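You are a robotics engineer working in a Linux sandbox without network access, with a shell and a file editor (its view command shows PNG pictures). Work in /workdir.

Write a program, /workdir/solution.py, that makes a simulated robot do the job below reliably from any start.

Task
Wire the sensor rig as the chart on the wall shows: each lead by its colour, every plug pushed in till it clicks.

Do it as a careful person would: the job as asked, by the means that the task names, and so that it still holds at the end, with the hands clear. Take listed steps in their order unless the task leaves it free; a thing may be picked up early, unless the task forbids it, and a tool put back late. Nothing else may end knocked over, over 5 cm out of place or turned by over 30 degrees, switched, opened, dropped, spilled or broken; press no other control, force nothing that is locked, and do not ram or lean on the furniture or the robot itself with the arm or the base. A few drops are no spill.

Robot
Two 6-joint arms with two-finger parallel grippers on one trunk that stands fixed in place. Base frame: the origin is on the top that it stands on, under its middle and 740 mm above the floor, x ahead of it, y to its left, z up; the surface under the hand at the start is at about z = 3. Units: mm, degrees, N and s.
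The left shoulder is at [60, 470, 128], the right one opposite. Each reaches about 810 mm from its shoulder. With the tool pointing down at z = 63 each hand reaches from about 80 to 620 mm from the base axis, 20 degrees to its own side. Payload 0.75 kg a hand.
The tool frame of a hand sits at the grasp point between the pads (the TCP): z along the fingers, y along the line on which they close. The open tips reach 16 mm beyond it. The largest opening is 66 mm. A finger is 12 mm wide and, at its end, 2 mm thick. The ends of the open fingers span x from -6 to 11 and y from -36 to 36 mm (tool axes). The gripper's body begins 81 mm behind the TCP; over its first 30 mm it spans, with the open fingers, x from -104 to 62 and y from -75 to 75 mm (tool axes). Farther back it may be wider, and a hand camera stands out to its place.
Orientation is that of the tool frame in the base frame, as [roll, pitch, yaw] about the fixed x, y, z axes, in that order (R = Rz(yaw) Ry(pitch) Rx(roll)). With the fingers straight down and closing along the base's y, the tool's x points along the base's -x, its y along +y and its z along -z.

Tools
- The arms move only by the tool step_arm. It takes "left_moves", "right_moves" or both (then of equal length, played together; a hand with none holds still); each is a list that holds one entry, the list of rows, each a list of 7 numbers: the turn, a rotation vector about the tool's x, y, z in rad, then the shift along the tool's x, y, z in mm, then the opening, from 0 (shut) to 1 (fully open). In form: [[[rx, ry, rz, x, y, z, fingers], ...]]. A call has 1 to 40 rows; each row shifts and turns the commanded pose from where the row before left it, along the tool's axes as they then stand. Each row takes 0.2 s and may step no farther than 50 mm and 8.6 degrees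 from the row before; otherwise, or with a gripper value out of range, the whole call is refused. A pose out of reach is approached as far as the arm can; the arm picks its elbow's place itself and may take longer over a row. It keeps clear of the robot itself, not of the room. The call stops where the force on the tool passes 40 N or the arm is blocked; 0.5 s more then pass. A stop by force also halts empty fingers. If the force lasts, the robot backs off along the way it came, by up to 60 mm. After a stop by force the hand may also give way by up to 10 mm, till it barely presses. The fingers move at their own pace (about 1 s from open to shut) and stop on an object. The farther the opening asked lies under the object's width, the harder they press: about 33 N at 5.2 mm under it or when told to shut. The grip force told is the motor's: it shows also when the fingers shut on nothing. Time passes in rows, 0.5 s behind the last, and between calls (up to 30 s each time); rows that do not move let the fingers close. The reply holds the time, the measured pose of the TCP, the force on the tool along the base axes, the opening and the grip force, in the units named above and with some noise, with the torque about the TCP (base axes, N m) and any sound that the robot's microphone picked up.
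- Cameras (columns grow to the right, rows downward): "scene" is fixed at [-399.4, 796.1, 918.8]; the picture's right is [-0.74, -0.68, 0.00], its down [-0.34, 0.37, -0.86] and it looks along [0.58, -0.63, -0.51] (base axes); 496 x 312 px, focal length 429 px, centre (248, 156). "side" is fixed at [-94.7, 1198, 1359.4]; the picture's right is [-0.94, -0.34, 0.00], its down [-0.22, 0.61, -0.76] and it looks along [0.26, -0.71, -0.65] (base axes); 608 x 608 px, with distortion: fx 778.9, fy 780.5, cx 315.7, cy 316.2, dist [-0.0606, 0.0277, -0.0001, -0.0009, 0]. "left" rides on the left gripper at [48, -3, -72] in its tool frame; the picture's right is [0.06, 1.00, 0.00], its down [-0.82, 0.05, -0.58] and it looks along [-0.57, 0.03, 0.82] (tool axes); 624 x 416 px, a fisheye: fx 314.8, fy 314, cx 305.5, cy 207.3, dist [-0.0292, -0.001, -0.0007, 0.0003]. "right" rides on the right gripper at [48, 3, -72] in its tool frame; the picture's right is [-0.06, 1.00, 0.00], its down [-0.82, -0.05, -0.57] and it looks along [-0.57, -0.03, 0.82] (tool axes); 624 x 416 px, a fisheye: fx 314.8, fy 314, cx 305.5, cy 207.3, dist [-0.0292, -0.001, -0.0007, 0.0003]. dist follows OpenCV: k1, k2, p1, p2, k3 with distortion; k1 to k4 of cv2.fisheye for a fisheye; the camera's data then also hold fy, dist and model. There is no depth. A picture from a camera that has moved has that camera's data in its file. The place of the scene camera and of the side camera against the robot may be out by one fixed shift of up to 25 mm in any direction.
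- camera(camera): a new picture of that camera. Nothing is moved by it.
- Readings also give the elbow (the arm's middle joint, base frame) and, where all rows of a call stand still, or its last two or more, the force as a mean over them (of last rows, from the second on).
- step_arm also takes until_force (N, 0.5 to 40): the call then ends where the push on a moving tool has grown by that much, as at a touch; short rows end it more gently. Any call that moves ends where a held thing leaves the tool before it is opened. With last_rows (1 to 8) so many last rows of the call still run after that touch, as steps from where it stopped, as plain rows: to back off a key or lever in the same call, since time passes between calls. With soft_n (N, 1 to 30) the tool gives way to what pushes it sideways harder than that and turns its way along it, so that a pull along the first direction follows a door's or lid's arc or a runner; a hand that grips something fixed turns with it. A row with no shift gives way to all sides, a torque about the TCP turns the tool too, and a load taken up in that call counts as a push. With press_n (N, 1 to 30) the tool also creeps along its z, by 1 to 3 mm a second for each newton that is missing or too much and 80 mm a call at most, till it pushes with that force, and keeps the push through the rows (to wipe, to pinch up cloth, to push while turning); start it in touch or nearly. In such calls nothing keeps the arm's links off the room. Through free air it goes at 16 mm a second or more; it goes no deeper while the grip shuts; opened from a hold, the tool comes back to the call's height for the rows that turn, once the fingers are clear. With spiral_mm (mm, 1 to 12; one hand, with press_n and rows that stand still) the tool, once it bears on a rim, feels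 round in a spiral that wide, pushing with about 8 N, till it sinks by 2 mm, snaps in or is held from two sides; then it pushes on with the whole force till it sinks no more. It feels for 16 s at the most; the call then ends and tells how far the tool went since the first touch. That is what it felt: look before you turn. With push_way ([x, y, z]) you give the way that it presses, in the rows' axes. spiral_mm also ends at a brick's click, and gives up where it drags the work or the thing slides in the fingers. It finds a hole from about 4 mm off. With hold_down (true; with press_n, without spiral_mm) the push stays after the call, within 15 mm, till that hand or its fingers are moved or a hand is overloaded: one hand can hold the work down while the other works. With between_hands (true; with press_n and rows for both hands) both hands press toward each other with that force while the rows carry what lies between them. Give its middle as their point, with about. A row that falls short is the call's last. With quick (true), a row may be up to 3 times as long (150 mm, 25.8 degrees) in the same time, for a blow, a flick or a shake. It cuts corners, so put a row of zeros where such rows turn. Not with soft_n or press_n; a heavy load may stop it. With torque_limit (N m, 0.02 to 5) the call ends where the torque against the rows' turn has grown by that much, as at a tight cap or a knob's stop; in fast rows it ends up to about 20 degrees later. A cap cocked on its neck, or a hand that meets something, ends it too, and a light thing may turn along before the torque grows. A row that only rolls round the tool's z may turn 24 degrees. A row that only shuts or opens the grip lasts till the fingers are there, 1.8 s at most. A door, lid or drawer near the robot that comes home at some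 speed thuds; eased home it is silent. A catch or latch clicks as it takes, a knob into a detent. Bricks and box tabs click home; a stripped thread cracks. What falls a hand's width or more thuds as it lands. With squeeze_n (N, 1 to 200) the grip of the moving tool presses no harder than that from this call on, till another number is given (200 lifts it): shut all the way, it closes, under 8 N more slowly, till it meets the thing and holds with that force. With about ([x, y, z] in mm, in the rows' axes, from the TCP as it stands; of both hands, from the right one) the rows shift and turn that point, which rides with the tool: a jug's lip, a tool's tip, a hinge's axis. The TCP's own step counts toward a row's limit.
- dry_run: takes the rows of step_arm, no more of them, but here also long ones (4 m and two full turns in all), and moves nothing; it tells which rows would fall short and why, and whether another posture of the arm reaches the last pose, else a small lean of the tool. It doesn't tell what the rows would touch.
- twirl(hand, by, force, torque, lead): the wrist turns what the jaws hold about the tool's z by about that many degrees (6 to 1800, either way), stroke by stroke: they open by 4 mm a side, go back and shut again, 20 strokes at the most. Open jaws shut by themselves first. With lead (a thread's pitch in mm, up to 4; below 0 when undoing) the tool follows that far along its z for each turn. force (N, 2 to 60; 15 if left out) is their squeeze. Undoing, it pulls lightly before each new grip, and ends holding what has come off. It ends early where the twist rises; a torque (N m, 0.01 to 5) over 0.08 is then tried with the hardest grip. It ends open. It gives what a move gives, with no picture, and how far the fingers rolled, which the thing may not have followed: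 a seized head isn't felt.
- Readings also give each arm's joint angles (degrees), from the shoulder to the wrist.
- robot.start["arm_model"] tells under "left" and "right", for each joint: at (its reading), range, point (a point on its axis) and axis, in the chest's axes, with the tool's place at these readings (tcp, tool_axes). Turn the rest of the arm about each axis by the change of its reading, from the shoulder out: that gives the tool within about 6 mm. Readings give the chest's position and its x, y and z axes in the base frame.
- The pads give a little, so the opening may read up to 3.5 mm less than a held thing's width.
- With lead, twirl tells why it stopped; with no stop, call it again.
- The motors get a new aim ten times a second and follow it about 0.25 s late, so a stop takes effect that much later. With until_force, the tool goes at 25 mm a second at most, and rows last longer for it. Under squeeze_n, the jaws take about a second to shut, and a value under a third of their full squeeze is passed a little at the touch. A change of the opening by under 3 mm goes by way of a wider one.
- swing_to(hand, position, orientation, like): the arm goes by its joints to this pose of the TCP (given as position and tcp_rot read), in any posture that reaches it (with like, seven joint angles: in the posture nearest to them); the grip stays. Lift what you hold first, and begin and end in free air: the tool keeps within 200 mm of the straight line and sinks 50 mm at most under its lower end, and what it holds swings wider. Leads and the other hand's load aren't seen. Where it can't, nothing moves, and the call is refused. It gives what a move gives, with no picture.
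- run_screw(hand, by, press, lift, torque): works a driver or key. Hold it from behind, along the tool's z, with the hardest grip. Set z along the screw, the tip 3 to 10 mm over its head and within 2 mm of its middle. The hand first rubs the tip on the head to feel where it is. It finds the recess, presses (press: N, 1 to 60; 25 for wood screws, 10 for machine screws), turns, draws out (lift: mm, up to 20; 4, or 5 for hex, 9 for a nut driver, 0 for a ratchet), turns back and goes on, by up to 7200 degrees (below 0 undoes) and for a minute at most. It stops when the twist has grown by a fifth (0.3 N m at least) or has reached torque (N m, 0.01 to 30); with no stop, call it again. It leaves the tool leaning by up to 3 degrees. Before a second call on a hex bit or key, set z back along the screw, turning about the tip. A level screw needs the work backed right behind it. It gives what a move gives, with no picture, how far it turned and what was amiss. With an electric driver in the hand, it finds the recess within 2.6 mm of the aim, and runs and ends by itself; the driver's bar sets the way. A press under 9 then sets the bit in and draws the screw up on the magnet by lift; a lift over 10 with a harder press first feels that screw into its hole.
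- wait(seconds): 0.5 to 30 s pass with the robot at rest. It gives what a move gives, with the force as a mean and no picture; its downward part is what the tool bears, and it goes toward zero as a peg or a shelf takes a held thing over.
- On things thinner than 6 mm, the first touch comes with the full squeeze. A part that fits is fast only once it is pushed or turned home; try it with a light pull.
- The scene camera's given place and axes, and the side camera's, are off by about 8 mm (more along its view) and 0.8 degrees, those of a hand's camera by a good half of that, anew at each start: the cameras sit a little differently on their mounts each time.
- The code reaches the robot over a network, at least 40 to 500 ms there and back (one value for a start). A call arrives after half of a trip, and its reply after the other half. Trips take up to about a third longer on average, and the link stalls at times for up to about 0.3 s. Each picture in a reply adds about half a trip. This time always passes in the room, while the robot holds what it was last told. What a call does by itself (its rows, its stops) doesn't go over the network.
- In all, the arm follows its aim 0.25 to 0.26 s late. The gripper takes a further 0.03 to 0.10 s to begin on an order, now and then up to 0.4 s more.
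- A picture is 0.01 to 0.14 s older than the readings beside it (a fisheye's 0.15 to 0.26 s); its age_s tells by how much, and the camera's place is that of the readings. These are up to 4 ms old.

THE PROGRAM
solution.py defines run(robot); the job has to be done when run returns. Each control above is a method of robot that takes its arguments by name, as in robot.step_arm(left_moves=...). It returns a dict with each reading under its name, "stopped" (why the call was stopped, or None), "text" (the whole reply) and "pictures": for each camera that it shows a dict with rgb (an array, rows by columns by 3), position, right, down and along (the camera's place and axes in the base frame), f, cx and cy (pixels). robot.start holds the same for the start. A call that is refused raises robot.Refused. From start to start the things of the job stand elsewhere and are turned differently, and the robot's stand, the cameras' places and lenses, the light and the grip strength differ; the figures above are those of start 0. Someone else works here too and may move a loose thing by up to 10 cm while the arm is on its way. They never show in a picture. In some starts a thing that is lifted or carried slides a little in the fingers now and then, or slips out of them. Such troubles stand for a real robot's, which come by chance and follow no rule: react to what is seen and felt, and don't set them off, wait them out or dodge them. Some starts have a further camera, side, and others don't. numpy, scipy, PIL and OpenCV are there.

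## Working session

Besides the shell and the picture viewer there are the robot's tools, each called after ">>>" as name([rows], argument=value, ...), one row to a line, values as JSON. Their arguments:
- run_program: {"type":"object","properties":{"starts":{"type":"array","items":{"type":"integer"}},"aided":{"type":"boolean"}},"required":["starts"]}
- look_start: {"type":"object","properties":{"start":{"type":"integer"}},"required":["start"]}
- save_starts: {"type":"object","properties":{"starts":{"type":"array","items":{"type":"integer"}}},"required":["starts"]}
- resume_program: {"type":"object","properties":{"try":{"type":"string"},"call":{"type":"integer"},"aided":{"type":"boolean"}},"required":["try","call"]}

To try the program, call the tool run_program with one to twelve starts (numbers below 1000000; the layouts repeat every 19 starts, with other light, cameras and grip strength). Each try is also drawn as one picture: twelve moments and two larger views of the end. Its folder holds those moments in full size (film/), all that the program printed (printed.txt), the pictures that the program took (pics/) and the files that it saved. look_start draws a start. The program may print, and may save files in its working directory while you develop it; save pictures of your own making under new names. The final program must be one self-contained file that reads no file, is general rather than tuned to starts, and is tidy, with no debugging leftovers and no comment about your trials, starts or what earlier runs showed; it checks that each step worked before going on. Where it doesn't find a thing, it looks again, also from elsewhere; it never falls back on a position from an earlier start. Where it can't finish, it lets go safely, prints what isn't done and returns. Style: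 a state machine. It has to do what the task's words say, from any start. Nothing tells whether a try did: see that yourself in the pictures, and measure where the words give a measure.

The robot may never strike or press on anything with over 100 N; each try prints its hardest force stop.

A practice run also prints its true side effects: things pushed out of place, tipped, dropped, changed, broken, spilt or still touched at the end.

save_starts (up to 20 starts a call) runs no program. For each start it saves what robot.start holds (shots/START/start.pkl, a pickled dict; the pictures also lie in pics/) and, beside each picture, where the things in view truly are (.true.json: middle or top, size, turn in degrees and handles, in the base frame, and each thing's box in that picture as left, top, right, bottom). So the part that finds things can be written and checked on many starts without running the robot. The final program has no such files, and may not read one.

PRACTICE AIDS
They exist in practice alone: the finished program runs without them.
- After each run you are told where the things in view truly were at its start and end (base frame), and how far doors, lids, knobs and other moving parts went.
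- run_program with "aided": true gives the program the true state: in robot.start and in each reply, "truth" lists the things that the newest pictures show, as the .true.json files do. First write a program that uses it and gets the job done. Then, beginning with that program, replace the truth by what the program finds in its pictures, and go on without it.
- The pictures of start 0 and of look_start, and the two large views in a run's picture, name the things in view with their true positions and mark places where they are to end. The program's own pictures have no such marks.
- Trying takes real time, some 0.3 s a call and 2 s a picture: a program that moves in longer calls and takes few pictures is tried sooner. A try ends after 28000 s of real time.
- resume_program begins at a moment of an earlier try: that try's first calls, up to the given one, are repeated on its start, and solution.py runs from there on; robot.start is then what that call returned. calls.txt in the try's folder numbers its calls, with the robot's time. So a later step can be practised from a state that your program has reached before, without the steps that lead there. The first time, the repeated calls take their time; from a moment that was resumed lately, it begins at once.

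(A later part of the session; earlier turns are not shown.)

```bash
cd /workdir && cat src/30_rig.py src/40_plugs.py
```

```text
# ---------------------------------------------------------------- seeing the rig

def socket_candidates(view):
    """Pixels that look like a dark hole in a lighter ring on the rig's face, with their scores."""
    half_width, half_height = 480, 110
    corner = np.array([0, half_width, SOCKETS[0, 2] + half_height])
    face = view.sample(view.grey, grid(corner, -Y, -Z, 2 * half_width, 2 * half_height))
    response = np.zeros_like(face)
    for scale in (0.72, 0.85, 1.0, 1.17, 1.37):
        size = int(11 * scale) + 1
        v, u = np.mgrid[-size:size + 1, -size:size + 1] / scale
        radius, angle = np.hypot(u, v), np.arctan2(v, u)
        ring = (radius > RING_INNER) & (radius < RING_OUTER - 0.5)
        masks = [radius < HOLE_RADIUS - 1.2] + [ring & (np.cos(angle - k * np.pi / 4) > 0.9) for k in range(8)]
        hole, *sectors = [cv2.filter2D(face, -1, (m / m.sum()).astype(np.float32)) for m in masks]
        dimmest = np.min(sectors, axis=0)
        response = np.maximum(response, (dimmest - hole) / (dimmest + hole + 20))
    response = cv2.GaussianBlur(response, (0, 0), 0.8)
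    v, u = np.nonzero((response == ndimage.maximum_filter(response, 13)) & (response > 0.12))
    best = np.argsort(-response[v, u])[:24]
    v, u = v[best], u[best]
    return view.project(corner - np.outer(u, Y) - np.outer(v, Z)), response[v, u]


def match_sockets(view, covariance):
    """Pairs the row of sockets with the candidates: their count and the camera pose they give."""
    found, scores = socket_candidates(view)
    if len(found) < 2:
        return 0, view.pose
    root, noise = np.linalg.cholesky(covariance), 2.0
    expected, J = view.pose_jacobian(SOCKETS, view.pose)
    J = J @ root / noise
    offsets = (found[None] - expected[:, None]) / noise

    def distances(x, spread):
        miss = offsets - (J @ x)[:, None]
        weight = np.linalg.inv(J @ spread @ J.transpose(0, 2, 1) + np.eye(2))
        return np.einsum("ika,iab,ikb->ik", miss, weight, miss)

    best_score, best = -np.inf, []
    for a, b in itertools.combinations(np.argwhere(distances(np.zeros(6), np.eye(6)) < 12), 2):
        if not 0 < b[0] - a[0] < 3 or a[1] == b[1]:
            continue
        pairs = np.array([a, b])
        while True:
            rows, misses = J[pairs[:, 0]].reshape(-1, 6), offsets[pairs[:, 0], pairs[:, 1]].ravel()
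            spread = np.linalg.inv(rows.T @ rows + np.eye(6))
            x = spread @ rows.T @ misses
            cost = x @ x + np.sum((misses - rows @ x) ** 2)
            if cost > 60:
                break
            distance = distances(x, spread)
            more = np.array([(i, row.argmin()) for i, row in enumerate(distance) if row.min() < 9])
            if len(more) <= len(pairs):
                break
            pairs = more
        score = np.sum(5 + 6 * scores[pairs[:, 1]]) - 0.5 * cost
        if score > best_score:
            best_score, best = score, pairs
    if len(best) == 0:
        return 0, view.pose
    x = np.zeros(6)
    for _ in range(5):
        pixels, J = view.pose_jacobian(SOCKETS[best[:, 0]], view.pose.nudged(root @ x))
        rows, misses = J.reshape(-1, 6) @ root, (found[best[:, 1]] - pixels).ravel()
        x = x + np.linalg.solve(rows.T @ rows + np.eye(6), rows.T @ misses - x)
    return len(best), view.pose.nudged(root @ x)


def face_outlines():
    """The edges on the rig's face: points, tangents, outward directions, outline numbers, kinds.

    Kinds: 0 a label's edge, 1 a hole, 2 a ring's inner edge, 3 a ring's outer edge.
    """
    outlines = []
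    for y, half in [(SOCKETS[i, 1], 30.0) for i in DEVICES] + [(0.0, 92.0)]:
        along = np.arange(-half + 2, half - 1, 2.0)[:, None]
        up = np.arange(LABEL_BOTTOM + 2.5, LABEL_TOP - 2, 2.0)[:, None]
        for z, out in ((LABEL_BOTTOM, -Z), (LABEL_TOP, Z)):
            outlines.append(((y + along) * Y + z * Z, Y, out, 0))
        for sign in (-1, 1):
            outlines.append(((y + sign * half) * Y + up * Z, Z, sign * Y, 0))
    angles = np.arange(24)[:, None] * np.pi / 12
    radial = np.cos(angles) * Y + np.sin(angles) * Z
    for socket in SOCKETS:
        for kind, radius in ((1, HOLE_RADIUS), (2, RING_INNER), (3, RING_OUTER)):
            outlines.append((socket + radius * radial, np.cross(X, radial), radial, kind))
    columns = [(p, np.broadcast_to(t, p.shape), np.broadcast_to(o, p.shape), np.full(len(p), n), np.full(len(p), kind))
               for n, (p, t, o, kind) in enumerate(outlines)]
    return [np.concatenate(column) for column in zip(*columns)]


FACE_OUTLINES = face_outlines()


def hidden_by_fingers(view, points, gap):
    """Which points lie behind the fingers or at their edges."""
    to_tool = view.tool.inverse()
    eye, points = to_tool.apply(view.pose.p), to_tool.apply(points)
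    sight = points - eye
    hidden = np.zeros(len(points), bool)
    for x in (TIP_FAR[0] - 4, TIP_NEAR[0] + 2):
        share = (x - eye[0]) / np.minimum(sight[:, 0], -1e-6)
        hit = eye + share[:, None] * sight
        height = TIP_NEAR[2] + 1.5 - hit[:, 2]
        aside = np.abs(hit[:, 1]) - 0.5 * gap
        hidden |= (share < 1) & (height > 0) & (aside > -1) & (aside < 2.5 + 0.45 * height)
    return hidden


def fit_face(view, covariance, gap, filled):
    """Refines the camera's pose on the face's edges; gives the pose they ask for and its weight.

    The edges' apparent positions are biased by blur, so one bias for each kind is fitted as well.
    """
    expected, prior = view.pose, np.linalg.inv(covariance)
    points = FACE_OUTLINES[0]
    keep = view.inside(view.project(points)) & ~hidden_by_fingers(view, points, gap)
    for socket in filled:
        keep &= (FACE_OUTLINES[4] == 0) | (np.linalg.norm(points - SOCKETS[socket], axis=1) > 12)
    if keep.sum() < 20:
        return None
    points, tangents, outward, outline, kind = [column[keep] for column in FACE_OUTLINES]
    ring_sign = np.where(kind == 2, 1, -1)
    biases = np.eye(4)[kind]
    bias_prior = np.diag(np.r_[np.zeros(6), np.array([0.25, 0.6, 0.6, 0.6]) ** -2.0])
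    bias = np.zeros(4)
    for reach in (2.4, 1.8, 1.3, 1.0, 0.8):
        bright, dark = [find_edges(view, view.grey, points, tangents, outward, reach, s * ring_sign) for s in (1, -1)]
        votes = np.bincount(outline, bright.slope - dark.slope)[outline]
        rising = np.where(kind == 0, -1, np.where(kind == 1, 1, ring_sign * np.where(votes >= 0, 1, -1)))
        edges = find_edges(view, view.grey, points, tangents, outward, reach, rising)
        usable = edges.slope > 3
        if usable.sum() < 20:
            view.pose = expected
            return None
        for _ in range(2):
            pixels, J = view.pose_jacobian(points, view.pose)
            J = np.hstack([np.einsum("na,nab->nb", edges.normals, J), biases])
            misses = edges.misses(pixels) + biases @ bias
            weighted = J.T * robust_weights(misses, usable) * np.minimum(edges.slope / 12, 1) ** 2 / 5
            H, b = weighted @ J + bias_prior, weighted @ misses + bias_prior @ np.r_[np.zeros(6), bias]
            H[:6, :6] += prior
            b[:6] += prior @ expected.step_to(view.pose)
            step = -np.linalg.solve(H, b)
            view.pose, bias = view.pose.nudged(step[:6]), bias + step[6:]
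    good = usable & (np.abs(misses) < 0.8)
    if good.sum() < max(20, 0.5 * usable.sum()):
        view.pose = expected
        return None
    weight = H[:6, :6] - prior - H[:6, 6:] @ np.linalg.solve(H[6:, 6:], H[6:, :6])
    pull = np.linalg.solve(weight + 0.01 * prior, prior @ expected.step_to(view.pose))
    return view.pose.nudged(pull), weight


# ---------------------------------------------------------------- seeing the plugs

@dataclass
class Plug:
    """A plug's pose has x along the plug towards its nose. fit is the share of its outline seen."""
    colour: str
    pose: Pose
    fit: float = 0.0
    blur: float = 0.0

    def point(self, along):
        return self.pose.p + along * self.pose.R[:, 0]


def body_rims():
    angles = np.arange(48) * np.pi / 24
    rims = ((0, PLUG_RADIUS), (-BODY_LENGTH, PLUG_RADIUS), (-BODY_LENGTH - TAPER_LENGTH, REAR_RADIUS))
    return np.vstack([np.column_stack([np.full(48, x), r * np.cos(angles), r * np.sin(angles)]) for x, r in rims])


BODY_RIMS = body_rims()


def plug_outline(pose, eye, count=72):
    """Points, tangents and outward directions of the coloured body's outline, in the plug's frame."""
    sight = BODY_RIMS - pose.inverse().apply(eye)
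    ahead = unit(sight.mean(0))
    right = unit(np.cross(ahead, X + 1e-3 * Z))
    plane = np.array([right, np.cross(ahead, right)])
    flat = sight @ plane.T / (sight @ ahead)[:, None]
    corners = cv2.convexHull((1000 * flat).astype(np.float32), returnPoints=False).ravel()
    following = np.roll(corners, -1)
    sides = flat[following] - flat[corners]
    lengths = np.linalg.norm(sides, axis=1)
    ends = np.r_[0, np.cumsum(lengths)]
    at = (np.arange(count) + 0.5) / count * ends[-1]
    k = np.searchsorted(ends, at) - 1
    share = ((at - ends[k]) / lengths[k])[:, None]
    along = unit(sides[k])
    out = np.column_stack([along[:, 1], -along[:, 0]])
    out *= np.sign(((flat[corners[k]] - flat.mean(0)) * out).sum(1))[:, None]
    return BODY_RIMS[corners[k]] * (1 - share) + BODY_RIMS[following[k]] * share, along @ plane, out @ plane


def outline_contrast(view, colour, pose):
    """How well a plug at this pose matches the picture, from about 0 to 1."""
    points, _, outward = plug_outline(pose, view.pose.p, 36)
    inner, outer = view.sample(view.chroma(colour), pose.apply(np.stack([points - 2 * outward, points + 2 * outward])))
    level = max(np.percentile(inner, 60), 15)
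    return float(np.mean(np.minimum(inner / level, 1) - np.minimum(outer / level, 1)))


def fit_plug(view, colour, expected, spread, start=None):
    """Fits a plug's outline. spread: how far it may be off along its x, y, z and in pitch and yaw."""
    middle = Pose(-15 * X, np.eye(3))

    def pose_at(x):
        return expected @ middle @ Pose(x[:3], turn(np.r_[0, x[3:]])) @ middle.inverse()

    x, prior = np.zeros(5) if start is None else np.array(start, float), np.diag(np.asarray(spread) ** -2.0)
    steps = np.diag([0.05, 0.05, 0.05, 1e-3, 1e-3])
    for reach in (4, 3, 2, 1.3, 1, 0.8):
        pose = pose_at(x)
        points, tangents, outward = plug_outline(pose, view.pose.p)
        edges = find_edges(view, view.chroma(colour), pose.apply(points), tangents @ pose.R.T,
                           outward @ pose.R.T, reach, -1)
        usable = (edges.slope > 1.5) & (edges.before > 8) & (edges.after < 0.65 * edges.before)
        if usable.sum() < 20:
            return Plug(colour, pose)
        for _ in range(2):
            misses = edges.misses(view.project(pose_at(x).apply(points)))
            J = np.column_stack([(edges.misses(view.project(pose_at(x + s).apply(points))) - misses) / s.sum()
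                                 for s in steps])
            misses = misses - EDGE_BIAS
            weighted = J.T * robust_weights(misses, usable, 0.35) / 4
            x = x - np.linalg.solve(weighted @ J + prior, weighted @ misses + prior @ x)
    good = usable & (np.abs(misses) < 1)
    return Plug(colour, pose_at(x), float(good.mean()), float(np.sqrt(np.mean(np.minimum(misses[usable] ** 2, 1)))))


EDGE_BIAS = 0.45
LYING_SPREAD = (15, 15, 1.5, 0.05, 0.5)


def find_plugs(view, colours, filled=()):
    """The loose plugs of these colours that a view shows lying in front of the rig."""
    height, width = view.grey.shape
    pixels = np.stack(np.meshgrid(np.arange(width), np.arange(height)), -1).astype(float)
    rays = view.rays(pixels)
    distance = (LYING_Z - view.pose.p[2]) / np.minimum(rays[..., 2], -1e-3)
    places = view.pose.p + rays * distance[..., None]
    searched = (distance < 650) & (places[..., 0] < -3) & (np.abs(places[..., 1]) < 420) & view.inside(pixels, 2)
    radius = PLUG_RADIUS * view.focal[0] / distance
    plugs = []
    for colour in colours:
        coloured = (view.chroma(colour) > np.maximum(12, 0.3 * view.grey)).astype(np.uint8)
        thickness = cv2.distanceTransform(coloured, cv2.DIST_L2, 5) / radius
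        labels, count = ndimage.label(searched & (thickness > 0.68))
        for label in range(1, count + 1):
            core = labels == label
            middle = places[core].mean(0)
            if thickness[core].max() > 1.7 or np.linalg.norm(places[core] - middle, axis=1).max() > 35:
                continue
            sight = unit(middle - view.pose.p)
            if any(np.linalg.norm(np.cross(SOCKETS[s] - 28 * X - view.pose.p, sight)) < 12 for s in filled):
                continue
            guesses = [Pose(middle + ahead * R[:, 0], R) for ahead in (10, 14)
                       for R in turn(np.outer(np.arange(0, 360, 15) * DEG, Z))]
            scores = np.array([outline_contrast(view, colour, guess) for guess in guesses])
            best = guesses[scores.argmax()]
            reverse = [score - 2 * (guess.R[:, 0] @ best.R[:, 0] > 0) for guess, score in zip(guesses, scores)]
            fits = [fit_plug(view, colour, guess, LYING_SPREAD) for guess in (best, guesses[np.argmax(reverse)])]
            plug = max(fits, key=lambda fit: plug_merit(view, fit))
            if plug.fit > 0.55 and all(np.linalg.norm(plug.point(-15) - p.point(-15)) > 10 for p in plugs):
                plugs.append(plug)
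    return plugs


def plug_merit(view, plug):
    """Rates a fit: a close outline, with the lead behind the body and bare metal ahead of it."""
    behind = BODY_LENGTH + TAPER_LENGTH
    probes = np.array([[plug.point(s) for s in stations]
                       for stations in ((6, 8, 10), (-8, -14, -20), (-behind - 3, -behind - 5, -behind - 7))])
    ahead, body, lead = view.sample(view.chroma(plug.colour), probes).mean(1)
    return plug.fit - plug.blur + 0.4 * np.clip((lead - ahead) / (body + 1), -1, 1)
```

```bash
cd /workdir && cat src/50_arm.py tmp/exp_common.py; tail -60 solution.py
```

```text
# ---------------------------------------------------------------- moving an arm

class Arm:
    """Moves an arm to true poses, making up for its calibration and its joints' dead bands."""
    HALF_BAND = np.array([0.17, 0.85, 0.5, 0.15, 0.2, 0.2]) * DEG
    RUN_UP = np.array([0.35, 0.7, 0.7, 0.3, 0.4, 0.4]) * DEG

    def __init__(self, robot, side, calibration):
        self.robot, self.side, self.calibration = robot, side, calibration
        self.chain = calibration.chains[side]
        self.q = self.chain.home
        self.slack = np.zeros(6)
        self.opening = 1.0
        self.calibrated = False
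        self._read(robot.start)

    def _read(self, reply):
        self.reply = reply
        self.gap = reply[self.side + "_finger_gap"]
        guess = np.radians(reply[self.side + "_joint angles"])[self.chain.used]
        self.q = self.chain.solve(read_pose(reply, self.side), guess)[0]

    @property
    def pose(self):
        return self.calibration.tool(self.side, self.q)

    @property
    def force(self):
        return self.calibration.base.R @ self.reply[self.side + "_wrist_force"]

    def joints(self, goal, near=None):
        q, miss = self.calibration.joints(self.side, goal, self.q if near is None else near)
        if miss > 2:
            raise Setback("a pose is out of reach")
        return q

    def send(self, rows, **options):
        self._read(self.robot.step_arm(**{self.side + "_moves": [rows]}, **options))
        return self.reply

    def still(self, count):
        return [[0.0] * 6 + [self.opening]] * count

    def follow(self, path, rest=1, **options):
        """Runs through joint angles, a row for each; a joint that turns back gets its dead band added."""
        rows, q, slack = [], self.q, self.slack
        command = self.chain.pose(q + slack * self.HALF_BAND)
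        for target in path:
            slack = np.clip(slack + (target - q) / (0.03 * DEG), -1, 1)
            q = target
            goal = self.chain.pose(q + slack * self.HALF_BAND)
            step = command.step_to(goal)
            parts = int(max(np.linalg.norm(step[:3]) / 48, np.linalg.norm(step[3:]) / (8.3 * DEG))) + 1
            for _ in range(parts):
                row = np.r_[command.R.T @ step[3:], command.R.T @ step[:3]] / parts
                rows.append([*map(float, row), self.opening])
                command = command.nudged(step / parts)
        rows += self.still(rest)
        for first in range(0, len(rows), 40):
            if self.send(rows[first:first + 40], **options)["stopped"]:
                self.slack = np.zeros(6)
                return False
        self.slack = slack
        return True

    def path_through(self, goals, stride):
        """Joint angles along straight lines through the goals, slowing down at the end."""
        path, pose, q = [], self.pose, self.q
        for goal in goals:
            step = pose.step_to(goal)
            count = int(max(np.linalg.norm(step[:3]) / stride, np.linalg.norm(step[3:]) / (7 * DEG))) + 1
            shares = np.arange(1, count + 1) / count
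            if goal is goals[-1]:
                shares = np.r_[shares[:-1], 1 - 0.25 / count, 1]
            for share in shares:
                q = self.joints(pose.nudged(share * step), q)
                path.append(q)
            pose = goal
        return path

    def move(self, *goals, stride=40, **options):
        if not self.follow(self.path_through(goals, stride), **options):
            raise Setback("the hand was stopped on its way")

    def settle(self, goal, direction, tolerance=0.5):
        """Comes to the goal exactly, with every joint ready to go on in the direction."""
        target = self.joints(goal)
        motion = np.r_[self.calibration.base.R.T @ direction, np.zeros(3)]
        signs = np.where(np.linalg.solve(self.chain.jacobian(target), motion) < 0, -1, 1)
        for _ in range(4):
            run_up = signs * self.RUN_UP
            if not self.follow([target - run_up, target - run_up, target - 0.4 * run_up, target]):
                raise Setback("the hand was stopped on its way")
            if np.linalg.norm(self.pose.p - goal.p) < tolerance:
                break

    def set_gap(self, gap, rows=4):
        self.opening = float(np.clip(gap / FULL_GAP, 0, 1))
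        self.send(self.still(rows))

    def look(self, filled=(), match=0):
        """A picture with its true pose. With match, at least so many sockets must be recognised."""
        view = View(self.robot.camera(camera=self.side)["pictures"][self.side])
        calibration = self.calibration
        self.q = self.chain.solve(view.reported @ calibration.mounts[self.side].inverse(), self.q)[0]
        locate(view, calibration, self.side, self.q, self.gap, filled, match)
        return view


def locate(view, calibration, side, q, gap, filled=(), match=0):
    """Sets a view's true pose from the rig's face, if that shows, and improves the calibration."""
    to_tool = calibration.mount(side).inverse()
    expected, covariance = calibration.expect(side, q)
    view.pose = expected
    view.tool = expected @ to_tool
    if match:
        count, pose = match_sockets(view, covariance)
        if count < match:
            return
        view.pose, view.tool = pose, pose @ to_tool
    sighting = fit_face(view, covariance, gap, filled)
    if sighting is None:
        view.pose = expected
    else:
        calibration.add_sighting(side, q, *sighting)
        view.located = True
    view.tool = view.pose @ calibration.mount(side).inverse()


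class Setback(Exception):
    """A step did not work out, but may be tried again."""


import pickle
np.set_printoptions(precision=2,suppress=True,linewidth=200)
LOG=open('log.txt','w')
def log(*a): print(*a,file=LOG,flush=True)
PITCH=30*DEG
def survey(robot):
    cal=Calibration(robot.start);cal.assume_rig(500,-200)
    a=Arm(robot,'right',cal);l=Arm(robot,'left',cal)
    if l.pose.p[1]<450: l.move(cal.base@Pose(np.array([300,330,260.]),attitude(0,0)))
    a.move(cal.base@Pose(np.array([290,-200,240.]),attitude(0,38*DEG)))
    V=[a.look(match=6)];log('located',V[-1].located,cal.x[:4])
    a.move(Pose(np.array([-190,0,230.]),attitude(0,5*DEG)));V.append(a.look(match=3))
    a.move(Pose(np.array([-170,-120,150.]),attitude(20*DEG,25*DEG)));V.append(a.look(match=3))
    cal.add_mount('right',*measure_mount(V,cal.mounts['right'],a.gap))
    a.move(Pose(np.array([-230,0,230.]),attitude(0,5*DEG)));V.append(a.look())
    log([v.located for v in V],cal.x[:4],cal.x[4:22]*57.3)
    return cal,a,V
def tplug(a,colour,near):
    T=[t for t in a.reply['truth'] if t['name']==colour+' plug']
    return min(T,key=lambda t:np.linalg.norm(np.array(t['centre'])-near))
def grasp_pose(plug,pitch,clear=1.5,along=-14):
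    R=attitude(heading(plug.pose.R[:,0]),pitch)
    mid=plug.point(along);low=R@TIP_NEAR
    tip=mid-plug.pose.R[:,0]*5;tip[2]=MAT_Z+clear
    return Pose(tip-low,R)
def pick(a,plug):
    g=grasp_pose(plug,PITCH);a.opening=32/66
    a.move(g.shifted(45*Z));v=a.look()
    plug=fit_plug(v,plug.colour,plug.pose,LYING_SPREAD);log('plug',plug.pose.p,plug.fit,plug.blur,v.located)
    g=grasp_pose(plug,PITCH)
    a.settle(g.shifted(18*Z),-Z);log('hover',g.shifted(18*Z).step_to(a.pose))
    a.move(g,stride=8);log('down',g.step_to(a.pose),a.force)
    a.set_gap(0,5);log('gap',a.gap,g.step_to(a.pose))
    hold=a.pose.inverse()@plug.pose
    a.move(a.pose.shifted(60*Z),stride=20);v=a.look()
    f=fit_plug(v,plug.colour,v.tool@hold,(8,1.5,8,.2,.04));h2=v.tool.inverse()@f.pose
    log('hold',hold.p,h2.p,hold.step_to(h2)[3:]/DEG,f.fit,f.blur)
    return h2
def line_up(a,colour,hold,sock,off=(0,0),ang=(0,0),standoff=6):
    R=turn(np.array([0,ang[1],ang[0]])*DEG)
    def goal(s):
        tip=SOCKETS[sock]+np.r_[-s,off];return Pose(tip-NOSE_REACH*R[:,0],R)@hold.inverse()
    a.move(goal(45).shifted(20*Z),goal(26))
    for s in (26,standoff):
        a.settle(goal(s),X);v=a.look()
        f=fit_plug(v,colour,v.tool@hold,(3,1.5,3,.1,.04));hold=v.tool.inverse()@f.pose
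        log('standoff',s,'tip',f.point(NOSE_REACH)-SOCKETS[sock],'d',f.pose.R[:,0]/DEG,'hold',hold.p,f.fit,v.located,'view-model',a.pose.step_to(v.tool)[:3],'settle',goal(s).step_to(a.pose)[:3])
    return hold,goal
def extra(r): return {k:v for k,v in r.items() if not k.startswith(('left','right','chest','truth','pictures','text','clock'))}
TRACE=[]
_send=Arm.send
def send(self,rows,**o):
    if not hasattr(self,'cmd'): self.cmd=self.chain.pose(self.q);self.qc=self.q
    for r in rows: self.cmd=self.cmd@Pose(np.array(r[3:6]),turn(r[:3]))
    self.qc=self.chain.solve(self.cmd,self.qc)[0]
    r=_send(self,rows,**o)
    TRACE.append(dict(qc=self.qc,q=self.q,F=np.array(r[self.side+'_wrist_force']),T=np.array(r[self.side+'_ft_torque']),J=self.chain.jacobian(self.q)))
    return r
Arm.send=send
    a.move(Pose(np.array([-230,0,230.]),attitude(0,5*DEG)));V.append(a.look())
    log([v.located for v in V],cal.x[:4],cal.x[4:22]*57.3)
    return cal,a,V
def tplug(a,colour,near):
    T=[t for t in a.reply['truth'] if t['name']==colour+' plug']
    return min(T,key=lambda t:np.linalg.norm(np.array(t['centre'])-near))
def grasp_pose(plug,pitch,clear=1.5,along=-14):
    R=attitude(heading(plug.pose.R[:,0]),pitch)
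    mid=plug.point(along);low=R@TIP_NEAR
    tip=mid-plug.pose.R[:,0]*5;tip[2]=MAT_Z+clear
    return Pose(tip-low,R)
def pick(a,plug):
    g=grasp_pose(plug,PITCH);a.opening=32/66
    a.move(g.shifted(45*Z));v=a.look()
    plug=fit_plug(v,plug.colour,plug.pose,LYING_SPREAD);log('plug',plug.pose.p,plug.fit,plug.blur,v.located)
    g=grasp_pose(plug,PITCH)
    a.settle(g.shifted(18*Z),-Z);log('hover',g.shifted(18*Z).step_to(a.pose))
    a.move(g,stride=8);log('down',g.step_to(a.pose),a.force)
    a.set_gap(0,5);log('gap',a.gap,g.step_to(a.pose))
    hold=a.pose.inverse()@plug.pose
    a.move(a.pose.shifted(60*Z),stride=20);v=a.look()
    f=fit_plug(v,plug.colour,v.tool@hold,(8,1.5,8,.2,.04));h2=v.tool.inverse()@f.pose
    log('hold',hold.p,h2.p,hold.step_to(h2)[3:]/DEG,f.fit,f.blur)
    return h2
def line_up(a,colour,hold,sock,off=(0,0),ang=(0,0),standoff=6):
    R=turn(np.array([0,ang[1],ang[0]])*DEG)
    def goal(s):
        tip=SOCKETS[sock]+np.r_[-s,off];return Pose(tip-NOSE_REACH*R[:,0],R)@hold.inverse()
    a.move(goal(45).shifted(20*Z),goal(26))
    for s in (26,standoff):
        a.settle(goal(s),X);v=a.look()
        f=fit_plug(v,colour,v.tool@hold,(3,1.5,3,.1,.04));hold=v.tool.inverse()@f.pose
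        log('standoff',s,'tip',f.point(NOSE_REACH)-SOCKETS[sock],'d',f.pose.R[:,0]/DEG,'hold',hold.p,f.fit,v.located,'view-model',a.pose.step_to(v.tool)[:3],'settle',goal(s).step_to(a.pose)[:3])
    return hold,goal
def extra(r): return {k:v for k,v in r.items() if not k.startswith(('left','right','chest','truth','pictures','text','clock'))}
TRACE=[]
_send=Arm.send
def send(self,rows,**o):
    if not hasattr(self,'cmd'): self.cmd=self.chain.pose(self.q);self.qc=self.q
    for r in rows: self.cmd=self.cmd@Pose(np.array(r[3:6]),turn(r[:3]))
    self.qc=self.chain.solve(self.cmd,self.qc)[0]
    r=_send(self,rows,**o)
    TRACE.append(dict(qc=self.qc,q=self.q,F=np.array(r[self.side+'_wrist_force']),T=np.array(r[self.side+'_ft_torque']),J=self.chain.jacobian(self.q)))
    return r
Arm.send=send
def run(robot):
    cal,a,V=survey(robot)
    for sock in (3,7):
        goal=Pose(SOCKETS[sock]+[-70,0,25],attitude(0,PITCH))
        a.move(goal.shifted(40*Z),goal)
        target=a.joints(goal);signs=np.where(np.linalg.solve(a.chain.jacobian(target),np.r_[X,0,0,0])<0,-1,1);log('signs',signs)
        for mode in range(3):
            for k in range(4):
                ru=signs*a.RUN_UP*(1,1,2)[mode]
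                path=[target-ru,target-ru,target-.4*ru,target] if mode==0 else [target-ru]*3+[target-ru*s for s in (.7,.45,.25,.1,0)]
                a.follow(path,rest=1 if mode==0 else 3);log(mode,(a.q-target)/DEG,goal.step_to(a.pose)[:3],'lag',(a.qc-a.q)/DEG)
            for k in range(2):
                a.send(a.still(3));log('  still',(a.q-target)/DEG,goal.step_to(a.pose)[:3])
        a.move(goal.shifted(40*Z))
    pickle.dump(TRACE,open('trace.pkl','wb'))
```

```bash
cd /workdir && cat runs/005_start0/log.txt; tail -30 runs/005_start0/calls.txt; ls runs/005_start0 runs/005_start0/pics
```

```text
located True [ 518.65 -203.47   -0.23   -0.01]
[True, True, True, True] [ 521.23 -200.14   -0.01   -0.  ] [  0.03  -0.24  -0.01   0.27   1.67  -2.9    0.    -0.03   0.03   0.16   0.1    0.    19.82 122.1  156.3   -0.51   0.27  -0.02]
plug [-65.24  40.54  13.03] 0.9444444444444444 0.19321155132743964 True
hover [ 2.65  2.93 -1.23 -0.    0.   -0.  ]
down [-1.33 -1.33  0.01 -0.    0.    0.  ] [1.8 2.3 5.2]
gap 13.7 [-2.62 -0.04  0.11 -0.    0.    0.01]
hold [-15.18   0.34  20.01] [-13.37  -0.17  19.23] [-0.13  1.3  -0.2 ] 0.9444444444444444 0.26355387455741164
standoff 26 tip [-25.46  -1.02  -0.86] d [57.3   0.01 -0.14] hold [-13.41  -0.18  19.16] 0.9305555555555556 True view-model [-0.54  0.18 -1.16] settle [ 1.1  -1.12  0.4 ]
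standoff 6 tip [-5.53 -1.82 -1.19] d [57.29  0.05  0.32] hold [-13.38  -0.19  18.96] 0.9166666666666666 True view-model [-0.53 -0.05 -0.95] settle [ 0.94 -1.8  -0.48]
3 [-4.09  0.2  -0.04] [-7.38 -6.03  0.  ] [498.0, -177.0, 52.0] -90.0 91 {'stopped': None}
1 [-2.11  0.83 -0.36] [-6.18 -6.13  1.  ] [500.0, -177.0, 52.0] -90.0 91 {'stopped': None}
-1 [-0.37  0.54 -0.45] [-7.08 -6.03  0.  ] [501.0, -177.0, 52.0] -91.0 92 {'stopped': None}
-3 [ 1.3   0.49 -0.27] [-9.77 -7.44  1.  ] [503.0, -177.0, 52.0] -91.0 92 {'stopped': None}
-5 [ 2.85  0.27 -1.06] [-10.47  -8.54   2.4 ] [505.0, -177.0, 52.0] -91.0 92 {'stopped': None}
-7 [ 3.71  0.5  -1.15] [-11.17  -8.55   1.6 ] [505.0, -177.0, 52.0] -91.0 92 {'stopped': None}
-9 [ 4.32  0.69 -3.78] [-13.26  -9.35   2.3 ] [506.0, -177.0, 50.0] -91.0 96 {'stopped': None}
-11 [ 4.45  0.68 -4.43] [-13.96  -9.66   1.  ] [506.0, -177.0, 50.0] -91.0 97 {'stopped': None}
-13 [ 5.05  0.78 -6.36] [-17.16 -10.57   0.9 ] [507.0, -177.0, 49.0] -91.0 100 {'stopped': None}
-15 [ 5.65  0.78 -7.5 ] [-19.15 -12.78   3.  ] [507.0, -177.0, 48.0] -90.0 101 {'stopped': None}
-17 [ 6.01  0.84 -8.47] [-20.05 -13.18   3.3 ] [507.0, -177.0, 47.0] -90.0 103 {'stopped': None}
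-19 [ 6.31  1.07 -9.32] [-21.75 -13.49   3.1 ] [507.0, -177.0, 47.0] -90.0 104 {'stopped': None}
-21 [  6.64   1.14 -10.67] [-24.74 -13.8    3.6 ] [508.0, -176.0, 46.0] -89.0 106 {'stopped': None}
-23 [  6.84   1.12 -11.3 ] [-26.54 -15.41   3.9 ] [508.0, -176.0, 46.0] -89.0 106 {'stopped': None}
-25 [  7.16   1.23 -11.75] [-28.83 -16.02   4.4 ] [508.0, -176.0, 46.0] -88.0 107 {'stopped': None}
clock: 67.0
left_position: [396.1, 468.3, 230.5]
left_tcp_rot: [179.6, -1.1, 179.9]
left_wrist_force: [-0.6, -0.9, -0.7]
left_mean force: [-0.11, 0.17, 0.29]
left_ft_torque: [0.0, 0.01, -0.04]
left_finger_gap: 65.8
left_grip_force: 0.1
left_joint angles: [0.5, -3.7, 0.0, 93.9, -0.4, 90.9, 0.4]
left_elbow: [99.9, 469.6, 432.7]
right_position: [490.3, -171.6, 53.8]
right_tcp_rot: [179.0, 29.0, 177.5]
right_wrist_force: [-28.9, -15.9, 4.4]
right_mean force: [-28.07, -16.1, 3.77]
right_ft_torque: [0.05, -0.06, -0.26]
right_finger_gap: 13.8
right_grip_force: 32.6
right_joint angles: [41.9, 25.8, 0.0, 92.8, -28.6, 42.8, 62.1]
right_elbow: [199.7, -345.6, 370.4]
right joints allow a turn about the tool's z of: [110.0, -230.0]
chest position: [0.1, -0.1, 128.0]
chest axes: [[1.0, 0.0, 0.0001], [0.0, 1.0, 0.0], [-0.0001, 0.0, 1.0]]
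{'name': 'yellow plug', 'centre': [506.0, -176.0, 50.0], 'size': [15.0, 15.0, 55.0], 'yaw': -91.0, 'tilt': 96, 'foot_top_z': [38.0, 62.0]}
19 31.1 s step_arm
20 32.8 s step_arm
21 34.6 s step_arm
22 36.5 s step_arm
23 38.2 s step_arm
24 38.5 s camera
25 40.5 s step_arm
26 42.3 s step_arm
27 44.0 s step_arm
28 45.9 s step_arm
29 46.1 s camera
30 47.5 s step_arm
31 48.9 s step_arm
32 50.3 s step_arm
33 51.7 s step_arm
34 53.1 s step_arm
35 54.5 s step_arm
36 55.9 s step_arm
37 57.3 s step_arm
38 58.7 s step_arm
39 60.1 s step_arm
40 61.5 s step_arm
41 62.9 s step_arm
42 64.3 s step_arm
43 65.6 s step_arm
44 67.0 s step_arm
45 67.3 s camera
46 69.3 s step_arm
47 70.9 s step_arm
48 71.2 s camera
runs/005_start0:
calls.txt
film
film.png
log.txt
pics
printed.txt
solution.py

runs/005_start0/pics:
000_left.json
000_left.png
000_right.json
000_right.png
000_scene.json
000_scene.png
000_side.json
000_side.png
002_right.json
002_right.png
005_right.json
005_right.png
007_right.json
007_right.png
010_right.json
010_right.png
012_right.json
012_right.png
023_right.json
023_right.png
030_right.json
030_right.png
037_right.json
037_right.png
056_right.json
056_right.png
060_right.json
060_right.png
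```

```bash
cd /workdir && cat runs/006_start0/log.txt; cat runs/006_start0/printed.txt | head; python3 -c "
import pickle
d=pickle.load(open('shots/0/start.pkl','rb'))
print(d['text'])
import json
print(json.dumps(d['arm_model']['right']))
"
```

```text
located True [ 518.64 -203.66   -0.25   -0.01]
[True, True, True, True] [ 521.58 -200.34    0.05   -0.  ] [  0.03  -0.19  -0.03   0.21   1.68  -2.87   0.    -0.03   0.02   0.17   0.09   0.    18.32 125.1  158.94  -0.49   0.28  -0.01]
signs [-1  1 -1  1  1 -1]
0 [ 0.02 -0.24  0.23  0.71 -0.16 -0.55] [-1.97  0.6   0.07] lag [-0.27  0.11 -0.22  0.04 -0.47 -0.19]
0 [-0.07 -0.24  0.5  -0.04 -0.44 -0.25] [-0.81 -0.93 -0.51] lag [-0.2   0.35 -0.72  0.07 -0.03  0.07]
0 [ 0.18 -0.1   0.25 -0.79  0.1   0.82] [-0.48 -0.86  0.15] lag [-0.38  0.45 -0.97  0.86 -0.13 -0.75]
0 [-0.1   0.54 -0.66  0.42 -0.06 -0.05] [ 2.04  2.21 -1.08] lag [-0.28 -0.08 -0.32  0.46 -0.06 -0.71]
  still [-0.12  0.57 -0.75  0.46 -0.02 -0.12] [ 2.34  2.31 -0.88]
  still [-0.13  0.59 -0.81  0.48  0.01 -0.15] [ 2.53  2.41 -0.78]
1 [-0.12 -0.27  0.03  0.1   0.24 -0.74] [ 0.13 -1.41  1.8 ] lag [-0.14  0.13 -0.2   0.29 -0.37  0.13]
1 [ 0.09 -0.12  0.17  0.03  0.03  0.11] [-1.13 -0.03  0.01] lag [-0.23  0.25 -0.37  0.26 -0.4   0.02]
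1 [-0.17  0.07 -0.09  0.25 -0.17 -0.39] [ 0.95 -0.1  -0.2 ] lag [-0.06  0.19 -0.28  0.01 -0.23  0.42]
1 [ 0.07  0.01  0.02 -0.04  0.12  0.49] [-0.53 -0.02 -0.27] lag [-0.13  0.17 -0.31  0.05 -0.34 -0.07]
  still [ 0.02 -0.01  0.04  0.03  0.01  0.39] [-0.34 -0.02 -0.18]
  still [ 0.01  0.01 -0.02  0.06  0.03  0.35] [-0.14  0.08 -0.08]
2 [ 0.15 -0.1   0.23 -0.32 -0.09  0.45] [-0.9   0.16 -0.08] lag [-0.22  0.27 -0.5   0.28 -0.17 -0.37]
2 [-0.16 -0.05  0.03  0.08 -0.15 -0.35] [ 0.76 -0.61  0.3 ] lag [-0.06  0.33 -0.53  0.2  -0.01 -0.03]
2 [ 0.27  0.27 -0.32  0.19  0.46 -0.05] [-1.25  1.68 -0.95] lag [-0.33  0.06 -0.21  0.01 -0.47  0.02]
2 [-0.25 -0.09  0.22  0.07 -0.42 -0.19] [ 0.86 -1.11 -0.31] lag [-0.08  0.14 -0.43 -0.06 -0.05  0.21]
  still [-0.24 -0.05  0.12  0.07 -0.32 -0.11] [ 1.06 -1.01 -0.11]
  still [-0.25 -0.02  0.06  0.09 -0.29 -0.15] [ 1.26 -0.91 -0.01]
signs [-1  1 -1  1  1 -1]
0 [-0.01  0.06  0.1   0.37 -0.11 -0.66] [-0.44  0.42 -0.89] lag [-0.19  0.45 -0.4  -0.75 -0.25  0.78]
0 [ 0.05  0.02 -0.02  0.49  0.14 -0.3 ] [-0.45  0.93 -0.29] lag [-0.24  0.43 -0.37 -1.23 -0.39  1.07]
0 [ 0.15  0.06 -0.06 -0.59  0.14  0.7 ] [-0.03  0.12 -0.18] lag [-0.39  0.37 -0.31 -0.66 -0.53  0.39]
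0 [ 0.04 -0.16  0.22 -0.42 -0.25  0.43] [-0.42 -0.26  0.28] lag [-0.42  0.54 -0.54 -0.23 -0.29 -0.05]
  still [ 0.02 -0.17  0.22 -0.46 -0.34  0.46] [-0.11 -0.37  0.48]
  still [-0.02 -0.2   0.17 -0.38 -0.26  0.34] [-0.02 -0.56  0.87]
1 [-0.38  0.03 -0.04  0.99  0.   -0.96] [ 0.15 -1.19 -0.1 ] lag [ 0.01  0.55 -0.45 -1.25 -0.28  1.  ]
1 [ 0.17 -0.08  0.24 -1.1  -0.06  0.77] [-1.02 -0.44 -0.59] lag [-0.16  0.63 -0.69 -0.18 -0.21  0.25]
1 [-0.01  0.28 -0.46  0.85  0.27 -0.36] [1.55 1.17 0.22] lag [-0.15  0.34 -0.23 -1.   -0.47  0.58]
1 [ 0.06 -0.16  0.43 -0.61 -0.43  0.22] [-1.11 -0.38 -0.62] lag [-0.21  0.51 -0.66 -0.43 -0.04  0.4 ]
  still [ 0.08 -0.16  0.43 -0.84 -0.51  0.53] [-0.8  -0.51 -0.42]
  still [ 0.07 -0.1   0.35 -0.83 -0.49  0.51] [-0.41 -0.51 -0.42]
2 [ 0.05 -0.25  0.04  0.56  0.55 -0.63] [-1.86  0.74  0.42] lag [-0.27  0.69 -0.62 -0.76 -0.53  0.72]
2 [-0.13  0.06 -0.09  0.58 -0.26 -0.3 ] [1.17 0.15 0.48] lag [-0.14  0.63 -0.54 -1.37 -0.26  1.06]
2 [-0.07  0.01 -0.02 -0.06  0.1   0.19] [-0.14 -0.62 -0.09] lag [-0.07  0.63 -0.52 -1.31 -0.35  0.87]
2 [ 0.14  0.15  0.06 -0.66 -0.27  0.68] [ 0.39  0.2  -0.79] lag [-0.21  0.48 -0.58 -0.66 -0.08  0.2 ]
  still [ 0.13  0.13  0.05 -0.7  -0.34  0.69] [ 0.69  0.1  -0.5 ]
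  still [ 0.06  0.16  0.02 -0.62 -0.34  0.56] [ 0.89 -0.18 -0.5 ]
clock: 0.0
left_position: [395.6, 468.6, 230.6]
left_tcp_rot: [179.9, -1.1, 180.0]
left_wrist_force: [-0.5, -0.4, -0.3]
left_ft_torque: [0.0, 0.0, -0.02]
left_finger_gap: 65.8
left_grip_force: 0.1
left_joint angles: [0.3, -3.8, 0.0, 94.0, -0.1, 90.9, 0.2]
left_elbow: [98.1, 470.4, 430.8]
right_position: [334.0, -396.0, 237.2]
right_tcp_rot: [-179.6, -1.0, -179.9]
right_wrist_force: [-0.1, -0.5, 0.5]
right_ft_torque: [-0.01, 0.03, 0.01]
right_finger_gap: 66.3
right_grip_force: 0.1
right_joint angles: [15.2, -13.6, 0.0, 102.9, -0.1, 91.8, 15.0]
right_elbow: [46.1, -471.0, 432.8]
chest position: [0.1, -0.1, 128.0]
chest axes: [[1.0, 0.0, 0.0], [0.0, 1.0, 0.0], [0.0, 0.0, 1.0]]
{"at": [15.16, -13.59, 0.0, 102.92, -0.07, 91.78, 14.98], "range": [[-175.0, 175.0], [-104.0, 70.0], [0.0, 0.0], [2.0, 178.0], [-175.0, 175.0], [-105.0, 126.0], [-175.0, 175.0]], "point": [[60.0, -470.0, -48.0], [60.0, -470.0, 0.0], [60.0, -470.0, 0.0], [47.8, -473.3, 305.6], [240.9, -421.0, 308.0], [337.4, -394.8, 309.1], [335.4, -395.5, 204.4]], "axis": [[0.0, 0.0, 1.0], [-0.2616, 0.9652, 0.0], [0.0, 0.0, 0.0], [-0.2616, 0.9652, 0.0], [0.9651, 0.2616, 0.0117], [-0.2616, 0.9652, -0.0012], [-0.0184, -0.0062, -0.9998]], "slides": [false, false, false, false, false, false, false], "tcp": [333.8, -396.1, 109.4], "tool_axes": [[-0.9998, -0.0024, 0.0176], [-0.0025, 1.0, -0.0062], [-0.0176, -0.0062, -0.9998]]}
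```

```bash
cd /workdir && ls runs/006_start0 && cat > tmp/t12.py <<'E'
import pickle,numpy as np
np.set_printoptions(precision=3,suppress=True,linewidth=200)
T=pickle.load(open('runs/006_start0/trace.pkl','rb'))
print(len(T))
lag=np.array([t['qc']-t['q'] for t in T])
tau=np.array([t['J'].T@np.r_[t['F']/1000,t['T']] for t in T])
for j in range(6):
    A=np.c_[lag[:,j],np.ones(len(T))]
    c,*_=np.linalg.lstsq(A,-tau[:,j],rcond=None)
    print(j,c,'res',np.std(A@c+tau[:,j]),'sd',tau[:,j].std(),'lagsd',lag[:,j].std()*57.3, 'offset deg',-c[1]/c[0]*57.3)
E
python3 tmp/t12.py; tail -22 runs/005_start0/solution.py
```

```text
calls.txt
film
film.png
log.txt
pics
printed.txt
solution.py
trace.pkl
44
0 [15.412  0.066] res 0.38040470616071914 sd 0.3825474989961987 lagsd 0.15032809562717506 offset deg -0.24608984653918187
1 [39.553 -0.549] res 0.5182434134587389 sd 0.5735008431751699 lagsd 0.35581959839551797 offset deg 0.7949928215201973
2 [120.841  -1.218] res 0.7494554988117909 sd 1.0279969272969545 lagsd 0.3336433173497198 offset deg 0.5775214773986374
3 [-5.176 -0.223] res 0.14297167186545884 sd 0.15111074327822008 lagsd 0.5416091419927901 offset deg -2.4733315232951303
4 [-50.336  -1.215] res 0.4724750223832305 sd 0.5092070766550385 lagsd 0.21616289267321168 offset deg -1.3830567684985071
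5 [ 0.858 -0.035] res 0.045928909572051084 sd 0.04639268903753708 lagsd 0.43704214386469076 offset deg 2.3230047192810392
        a.settle(goal(s),X);v=a.look()
        f=fit_plug(v,colour,v.tool@hold,(3,1.5,3,.1,.04));hold=v.tool.inverse()@f.pose
        log('standoff',s,'tip',f.point(NOSE_REACH)-SOCKETS[sock],'d',f.pose.R[:,0]/DEG,'hold',hold.p,f.fit,v.located,'view-model',a.pose.step_to(v.tool)[:3],'settle',goal(s).step_to(a.pose)[:3])
    return hold,goal
def extra(r): return {k:v for k,v in r.items() if not k.startswith(('left','right','chest','truth','pictures','text','clock'))}
def run(robot):
    cal,a,V=survey(robot)
    ps=[p for v in V[1:] for p in find_plugs(v,['yellow']) if p.fit>.8]
    plug=min(ps,key=lambda p:p.pose.p[1])
    hold=pick(a,plug)
    hold,goal=line_up(a,'yellow',hold,3)
    for s in range(3,-26,-2):
        q=a.joints(goal(s)) if s==3 else None
        if s==3: a.follow([q]);cmd=goal(s)
        else: a.send([[0,0,0,*(a.pose.R.T@(2*X)),0]]+a.still(2))
        t=tplug(a,'yellow',np.array([500,-177,53]))
        log(s,(a.pose@hold).apply(NOSE_REACH*X)-SOCKETS[3],a.force,t['centre'],t['yaw'],t['tilt'],extra(a.reply))
        if a.reply['stopped']: break
    log(a.reply['text'])
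    a.look()
    a.set_gap(30);a.move(a.pose.shifted(40*Z-20*X));a.look()
    log(tplug(a,'yellow',np.array([500,-177,53])))
```

```bash
cd /workdir && cat >> tmp/t12.py <<'E'
q=np.array([t['q'] for t in T])
for i in range(len(T)):
    print(i,np.round(lag[i]*57.3,2),np.round(-tau[i],2),np.round((q[i]-q[i-1])*57.3,2))
E
python3 tmp/t12.py | tail -44
```

```text
0 [-0.18  0.2  -0.8   0.34 -0.25  0.09] [ 0.83 -0.5  -2.58 -0.55 -1.35  0.03] [ 63.05  -5.64 -14.22 -32.1   41.22  64.93]
1 [-0.35  0.26 -0.4   0.35 -0.13 -0.37] [-0.37 -0.56 -2.7  -0.28 -1.61 -0.11] [-22.14  13.39 -22.19  34.    14.03 -27.64]
2 [ 0.11 -0.08  0.08 -0.   -0.07  0.03] [-0.59  0.15  1.83 -0.19  0.99 -0.02] [-17.93 -21.44  41.23  -1.74 -41.96 -35.21]
3 [ 0.24 -0.08 -0.32  0.69  0.03  0.45] [ 0.39 -0.72 -2.92  0.18 -1.59  0.08] [ 22.73  19.04 -36.25   0.89  41.33  39.84]
4 [-0.24 -0.13  1.01  0.42 -1.03 -0.33] [-0.78  1.5   1.3   0.05  0.34  0.02] [ -6.04  19.49   7.67 -26.56 -42.68  13.97]
5 [-0.27  0.11 -0.22  0.04 -0.47 -0.19] [-0.25 -0.32 -2.28 -0.47 -1.14 -0.08] [-0.31 -0.35  0.43  0.62 -0.76 -1.3 ]
6 [-0.2   0.35 -0.72  0.07 -0.03  0.07] [ 0.37 -0.11 -1.92 -0.24 -1.16 -0.04] [-0.09  0.    0.27 -0.75 -0.29  0.3 ]
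7 [-0.38  0.45 -0.97  0.86 -0.13 -0.75] [ 0.38 -0.31 -2.54 -0.32 -1.41  0.01] [ 0.25  0.14 -0.25 -0.75  0.55  1.06]
8 [-0.28 -0.08 -0.32  0.46 -0.06 -0.71] [ 0.12 -0.91 -3.08 -0.49 -1.49 -0.06] [-0.27  0.64 -0.92  1.21 -0.16 -0.86]
9 [-0.26 -0.11 -0.23  0.42 -0.1  -0.64] [ 0.35 -0.42 -2.47 -0.3  -1.3  -0.01] [-0.02  0.03 -0.09  0.04  0.04 -0.07]
10 [-0.25 -0.14 -0.16  0.39 -0.13 -0.61] [ 0.28 -0.29 -2.38 -0.36 -1.31 -0.07] [-0.01  0.03 -0.06  0.02  0.03 -0.04]
11 [-0.14  0.13 -0.2   0.29 -0.37  0.13] [ 0.24  0.14 -1.84 -0.3  -1.07 -0.05] [ 0.01 -0.86  0.85 -0.38  0.22 -0.58]
12 [-0.23  0.25 -0.37  0.26 -0.4   0.02] [ 0.52 -0.68 -2.67 -0.22 -1.42  0.09] [ 0.21  0.15  0.13 -0.07 -0.2   0.85]
13 [-0.06  0.19 -0.28  0.01 -0.23  0.42] [ 0.21 -0.07 -2.14 -0.34 -1.26 -0.07] [-0.27  0.19 -0.25  0.22 -0.2  -0.5 ]
14 [-0.13  0.17 -0.31  0.05 -0.34 -0.07] [ 0.43  0.04 -1.59 -0.17 -1.03 -0.05] [ 0.25 -0.05  0.11 -0.29  0.29  0.88]
15 [-0.07  0.2  -0.33 -0.02 -0.23  0.03] [-0.06 -0.45 -1.64 -0.3  -0.83 -0.04] [-0.05 -0.03  0.02  0.08 -0.11 -0.1 ]
16 [-0.07  0.17 -0.27 -0.05 -0.26  0.07] [ 0.43 -0.18 -1.47 -0.13 -0.92 -0.03] [-0.01  0.03 -0.06  0.02  0.03 -0.04]
17 [-0.22  0.27 -0.5   0.28 -0.17 -0.37] [ 0.42 -0.33 -2.16 -0.3  -1.29 -0.06] [ 0.14 -0.11  0.25 -0.38 -0.12  0.1 ]
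18 [-0.06  0.33 -0.53  0.2  -0.01 -0.03] [ 0.26 -0.34 -2.33 -0.35 -1.34 -0.08] [-0.31  0.04 -0.2   0.41 -0.06 -0.79]
19 [-0.33  0.06 -0.21  0.01 -0.47  0.02] [ 0.34 -0.48 -2.7  -0.35 -1.42 -0.04] [ 0.43  0.33 -0.35  0.11  0.61  0.29]
20 [-0.08  0.14 -0.43 -0.06 -0.05  0.21] [ 0.69 -0.65 -2.83 -0.34 -1.52 -0.05] [-0.52 -0.36  0.54 -0.12 -0.88 -0.13]
21 [-0.09  0.11 -0.33 -0.06 -0.15  0.14] [ 0.42 -0.46 -2.26 -0.3  -1.18 -0.06] [ 0.01  0.04 -0.1  -0.    0.1   0.07]
22 [-0.08  0.08 -0.27 -0.09 -0.18  0.18] [-0.09 -0.35 -2.08 -0.37 -1.03 -0.03] [-0.01  0.03 -0.06  0.02  0.03 -0.04]
23 [ 0.29 -1.32 -0.07  0.13 -0.5   0.04] [ 0.21 -2.48 -1.96 -0.34 -0.34 -0.06] [ 0.22 -3.54 -3.75  2.88  6.5  -4.32]
24 [-0.2   0.53  0.69 -0.66 -0.77  0.48] [-0.11  1.21  1.34  0.02  0.4   0.02] [-39.2  -15.61  31.19  22.75 -26.29 -49.82]
25 [-0.19  0.45 -0.4  -0.75 -0.25  0.78] [ 0.28 -0.71 -2.76 -0.03 -1.24 -0.01] [-0.01 -0.36 -0.   -1.72  0.24  0.96]
26 [-0.24  0.43 -0.37 -1.23 -0.39  1.07] [-0.32 -0.65 -2.71 -0.16 -1.19 -0.05] [ 0.06 -0.05 -0.12  0.12  0.25  0.36]
27 [-0.39  0.37 -0.31 -0.66 -0.53  0.39] [-0.57 -0.49 -2.41 -0.2  -1.06 -0.04] [ 0.1   0.04 -0.04 -1.08  0.    1.  ]
28 [-0.42  0.54 -0.54 -0.23 -0.29 -0.05] [-0.01 -0.33 -2.29 -0.13 -1.11 -0.08] [-0.11 -0.22  0.29  0.18 -0.39 -0.26]
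29 [-0.41  0.54 -0.54 -0.18 -0.19 -0.08] [-0.31 -0.2  -1.84 -0.23 -0.89 -0.13] [-0.02 -0.   -0.   -0.04 -0.09  0.02]
30 [-0.37  0.58 -0.49 -0.27 -0.28  0.04] [-0.32 -0.63 -2.06 -0.2  -0.91 -0.09] [-0.04 -0.04 -0.05  0.08  0.08 -0.12]
31 [ 0.01  0.55 -0.45 -1.25 -0.28  1.  ] [-0.33 -0.77 -2.64 -0.14 -1.18 -0.02] [-0.36  0.23 -0.21  1.37  0.26 -1.3 ]
32 [-0.16  0.63 -0.69 -0.18 -0.21  0.25] [ 0.06 -0.15 -2.05  0.02 -0.99  0.06] [ 0.55 -0.11  0.28 -2.09 -0.06  1.73]
33 [-0.15  0.34 -0.23 -1.   -0.47  0.58] [-0.43 -0.71 -2.63 -0.22 -1.14 -0.08] [-0.19  0.36 -0.7   1.95  0.33 -1.12]
34 [-0.21  0.51 -0.66 -0.43 -0.04  0.4 ] [ 0.24 -0.23 -1.95 -0.   -0.95  0.01] [ 0.07 -0.45  0.89 -1.47 -0.69  0.58]
35 [-0.23  0.51 -0.66 -0.2   0.03  0.09] [ 0.18 -0.17 -1.99 -0.01 -0.99 -0.  ] [ 0.02  0.   -0.   -0.23 -0.08  0.31]
36 [-0.22  0.44 -0.58 -0.21  0.02  0.11] [ 0.06 -0.1  -1.73  0.02 -0.89  0.04] [-0.01  0.07 -0.08  0.02  0.01 -0.02]
37 [-0.27  0.69 -0.62 -0.76 -0.53  0.72] [ 0.11 -0.85 -2.9  -0.02 -1.28  0.02] [-0.02 -0.15 -0.3   1.39  1.04 -1.14]
38 [-0.14  0.63 -0.54 -1.37 -0.26  1.06] [-0.58 -0.43 -2.32 -0.2  -0.99 -0.04] [-0.18  0.31 -0.13  0.02 -0.81  0.33]
39 [-0.07  0.63 -0.52 -1.31 -0.35  0.87] [-0.15 -0.33 -1.83 -0.15 -0.81 -0.07] [ 0.06 -0.05  0.07 -0.64  0.36  0.49]
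40 [-0.21  0.48 -0.58 -0.66 -0.08  0.2 ] [-0.4  -0.37 -2.18 -0.19 -0.95 -0.06] [ 0.21  0.14  0.08 -0.6  -0.37  0.48]
41 [-0.2   0.5  -0.57 -0.62 -0.01  0.19] [-0.5  -0.16 -1.87 -0.19 -0.83 -0.05] [-0.02 -0.02 -0.01 -0.04 -0.07  0.02]
42 [-0.14  0.47 -0.53 -0.71 -0.01  0.32] [-0.47 -0.28 -2.32 -0.17 -1.04 -0.03] [-0.06  0.03 -0.03  0.09 -0.   -0.13]
43 [ 0.03 -0.55 -0.59 -0.73 -0.14  0.63] [-0.29 -1.55 -1.44 -0.14 -0.31 -0.04] [-0.17 -5.29 -3.85  2.58  8.74 -3.02]
```

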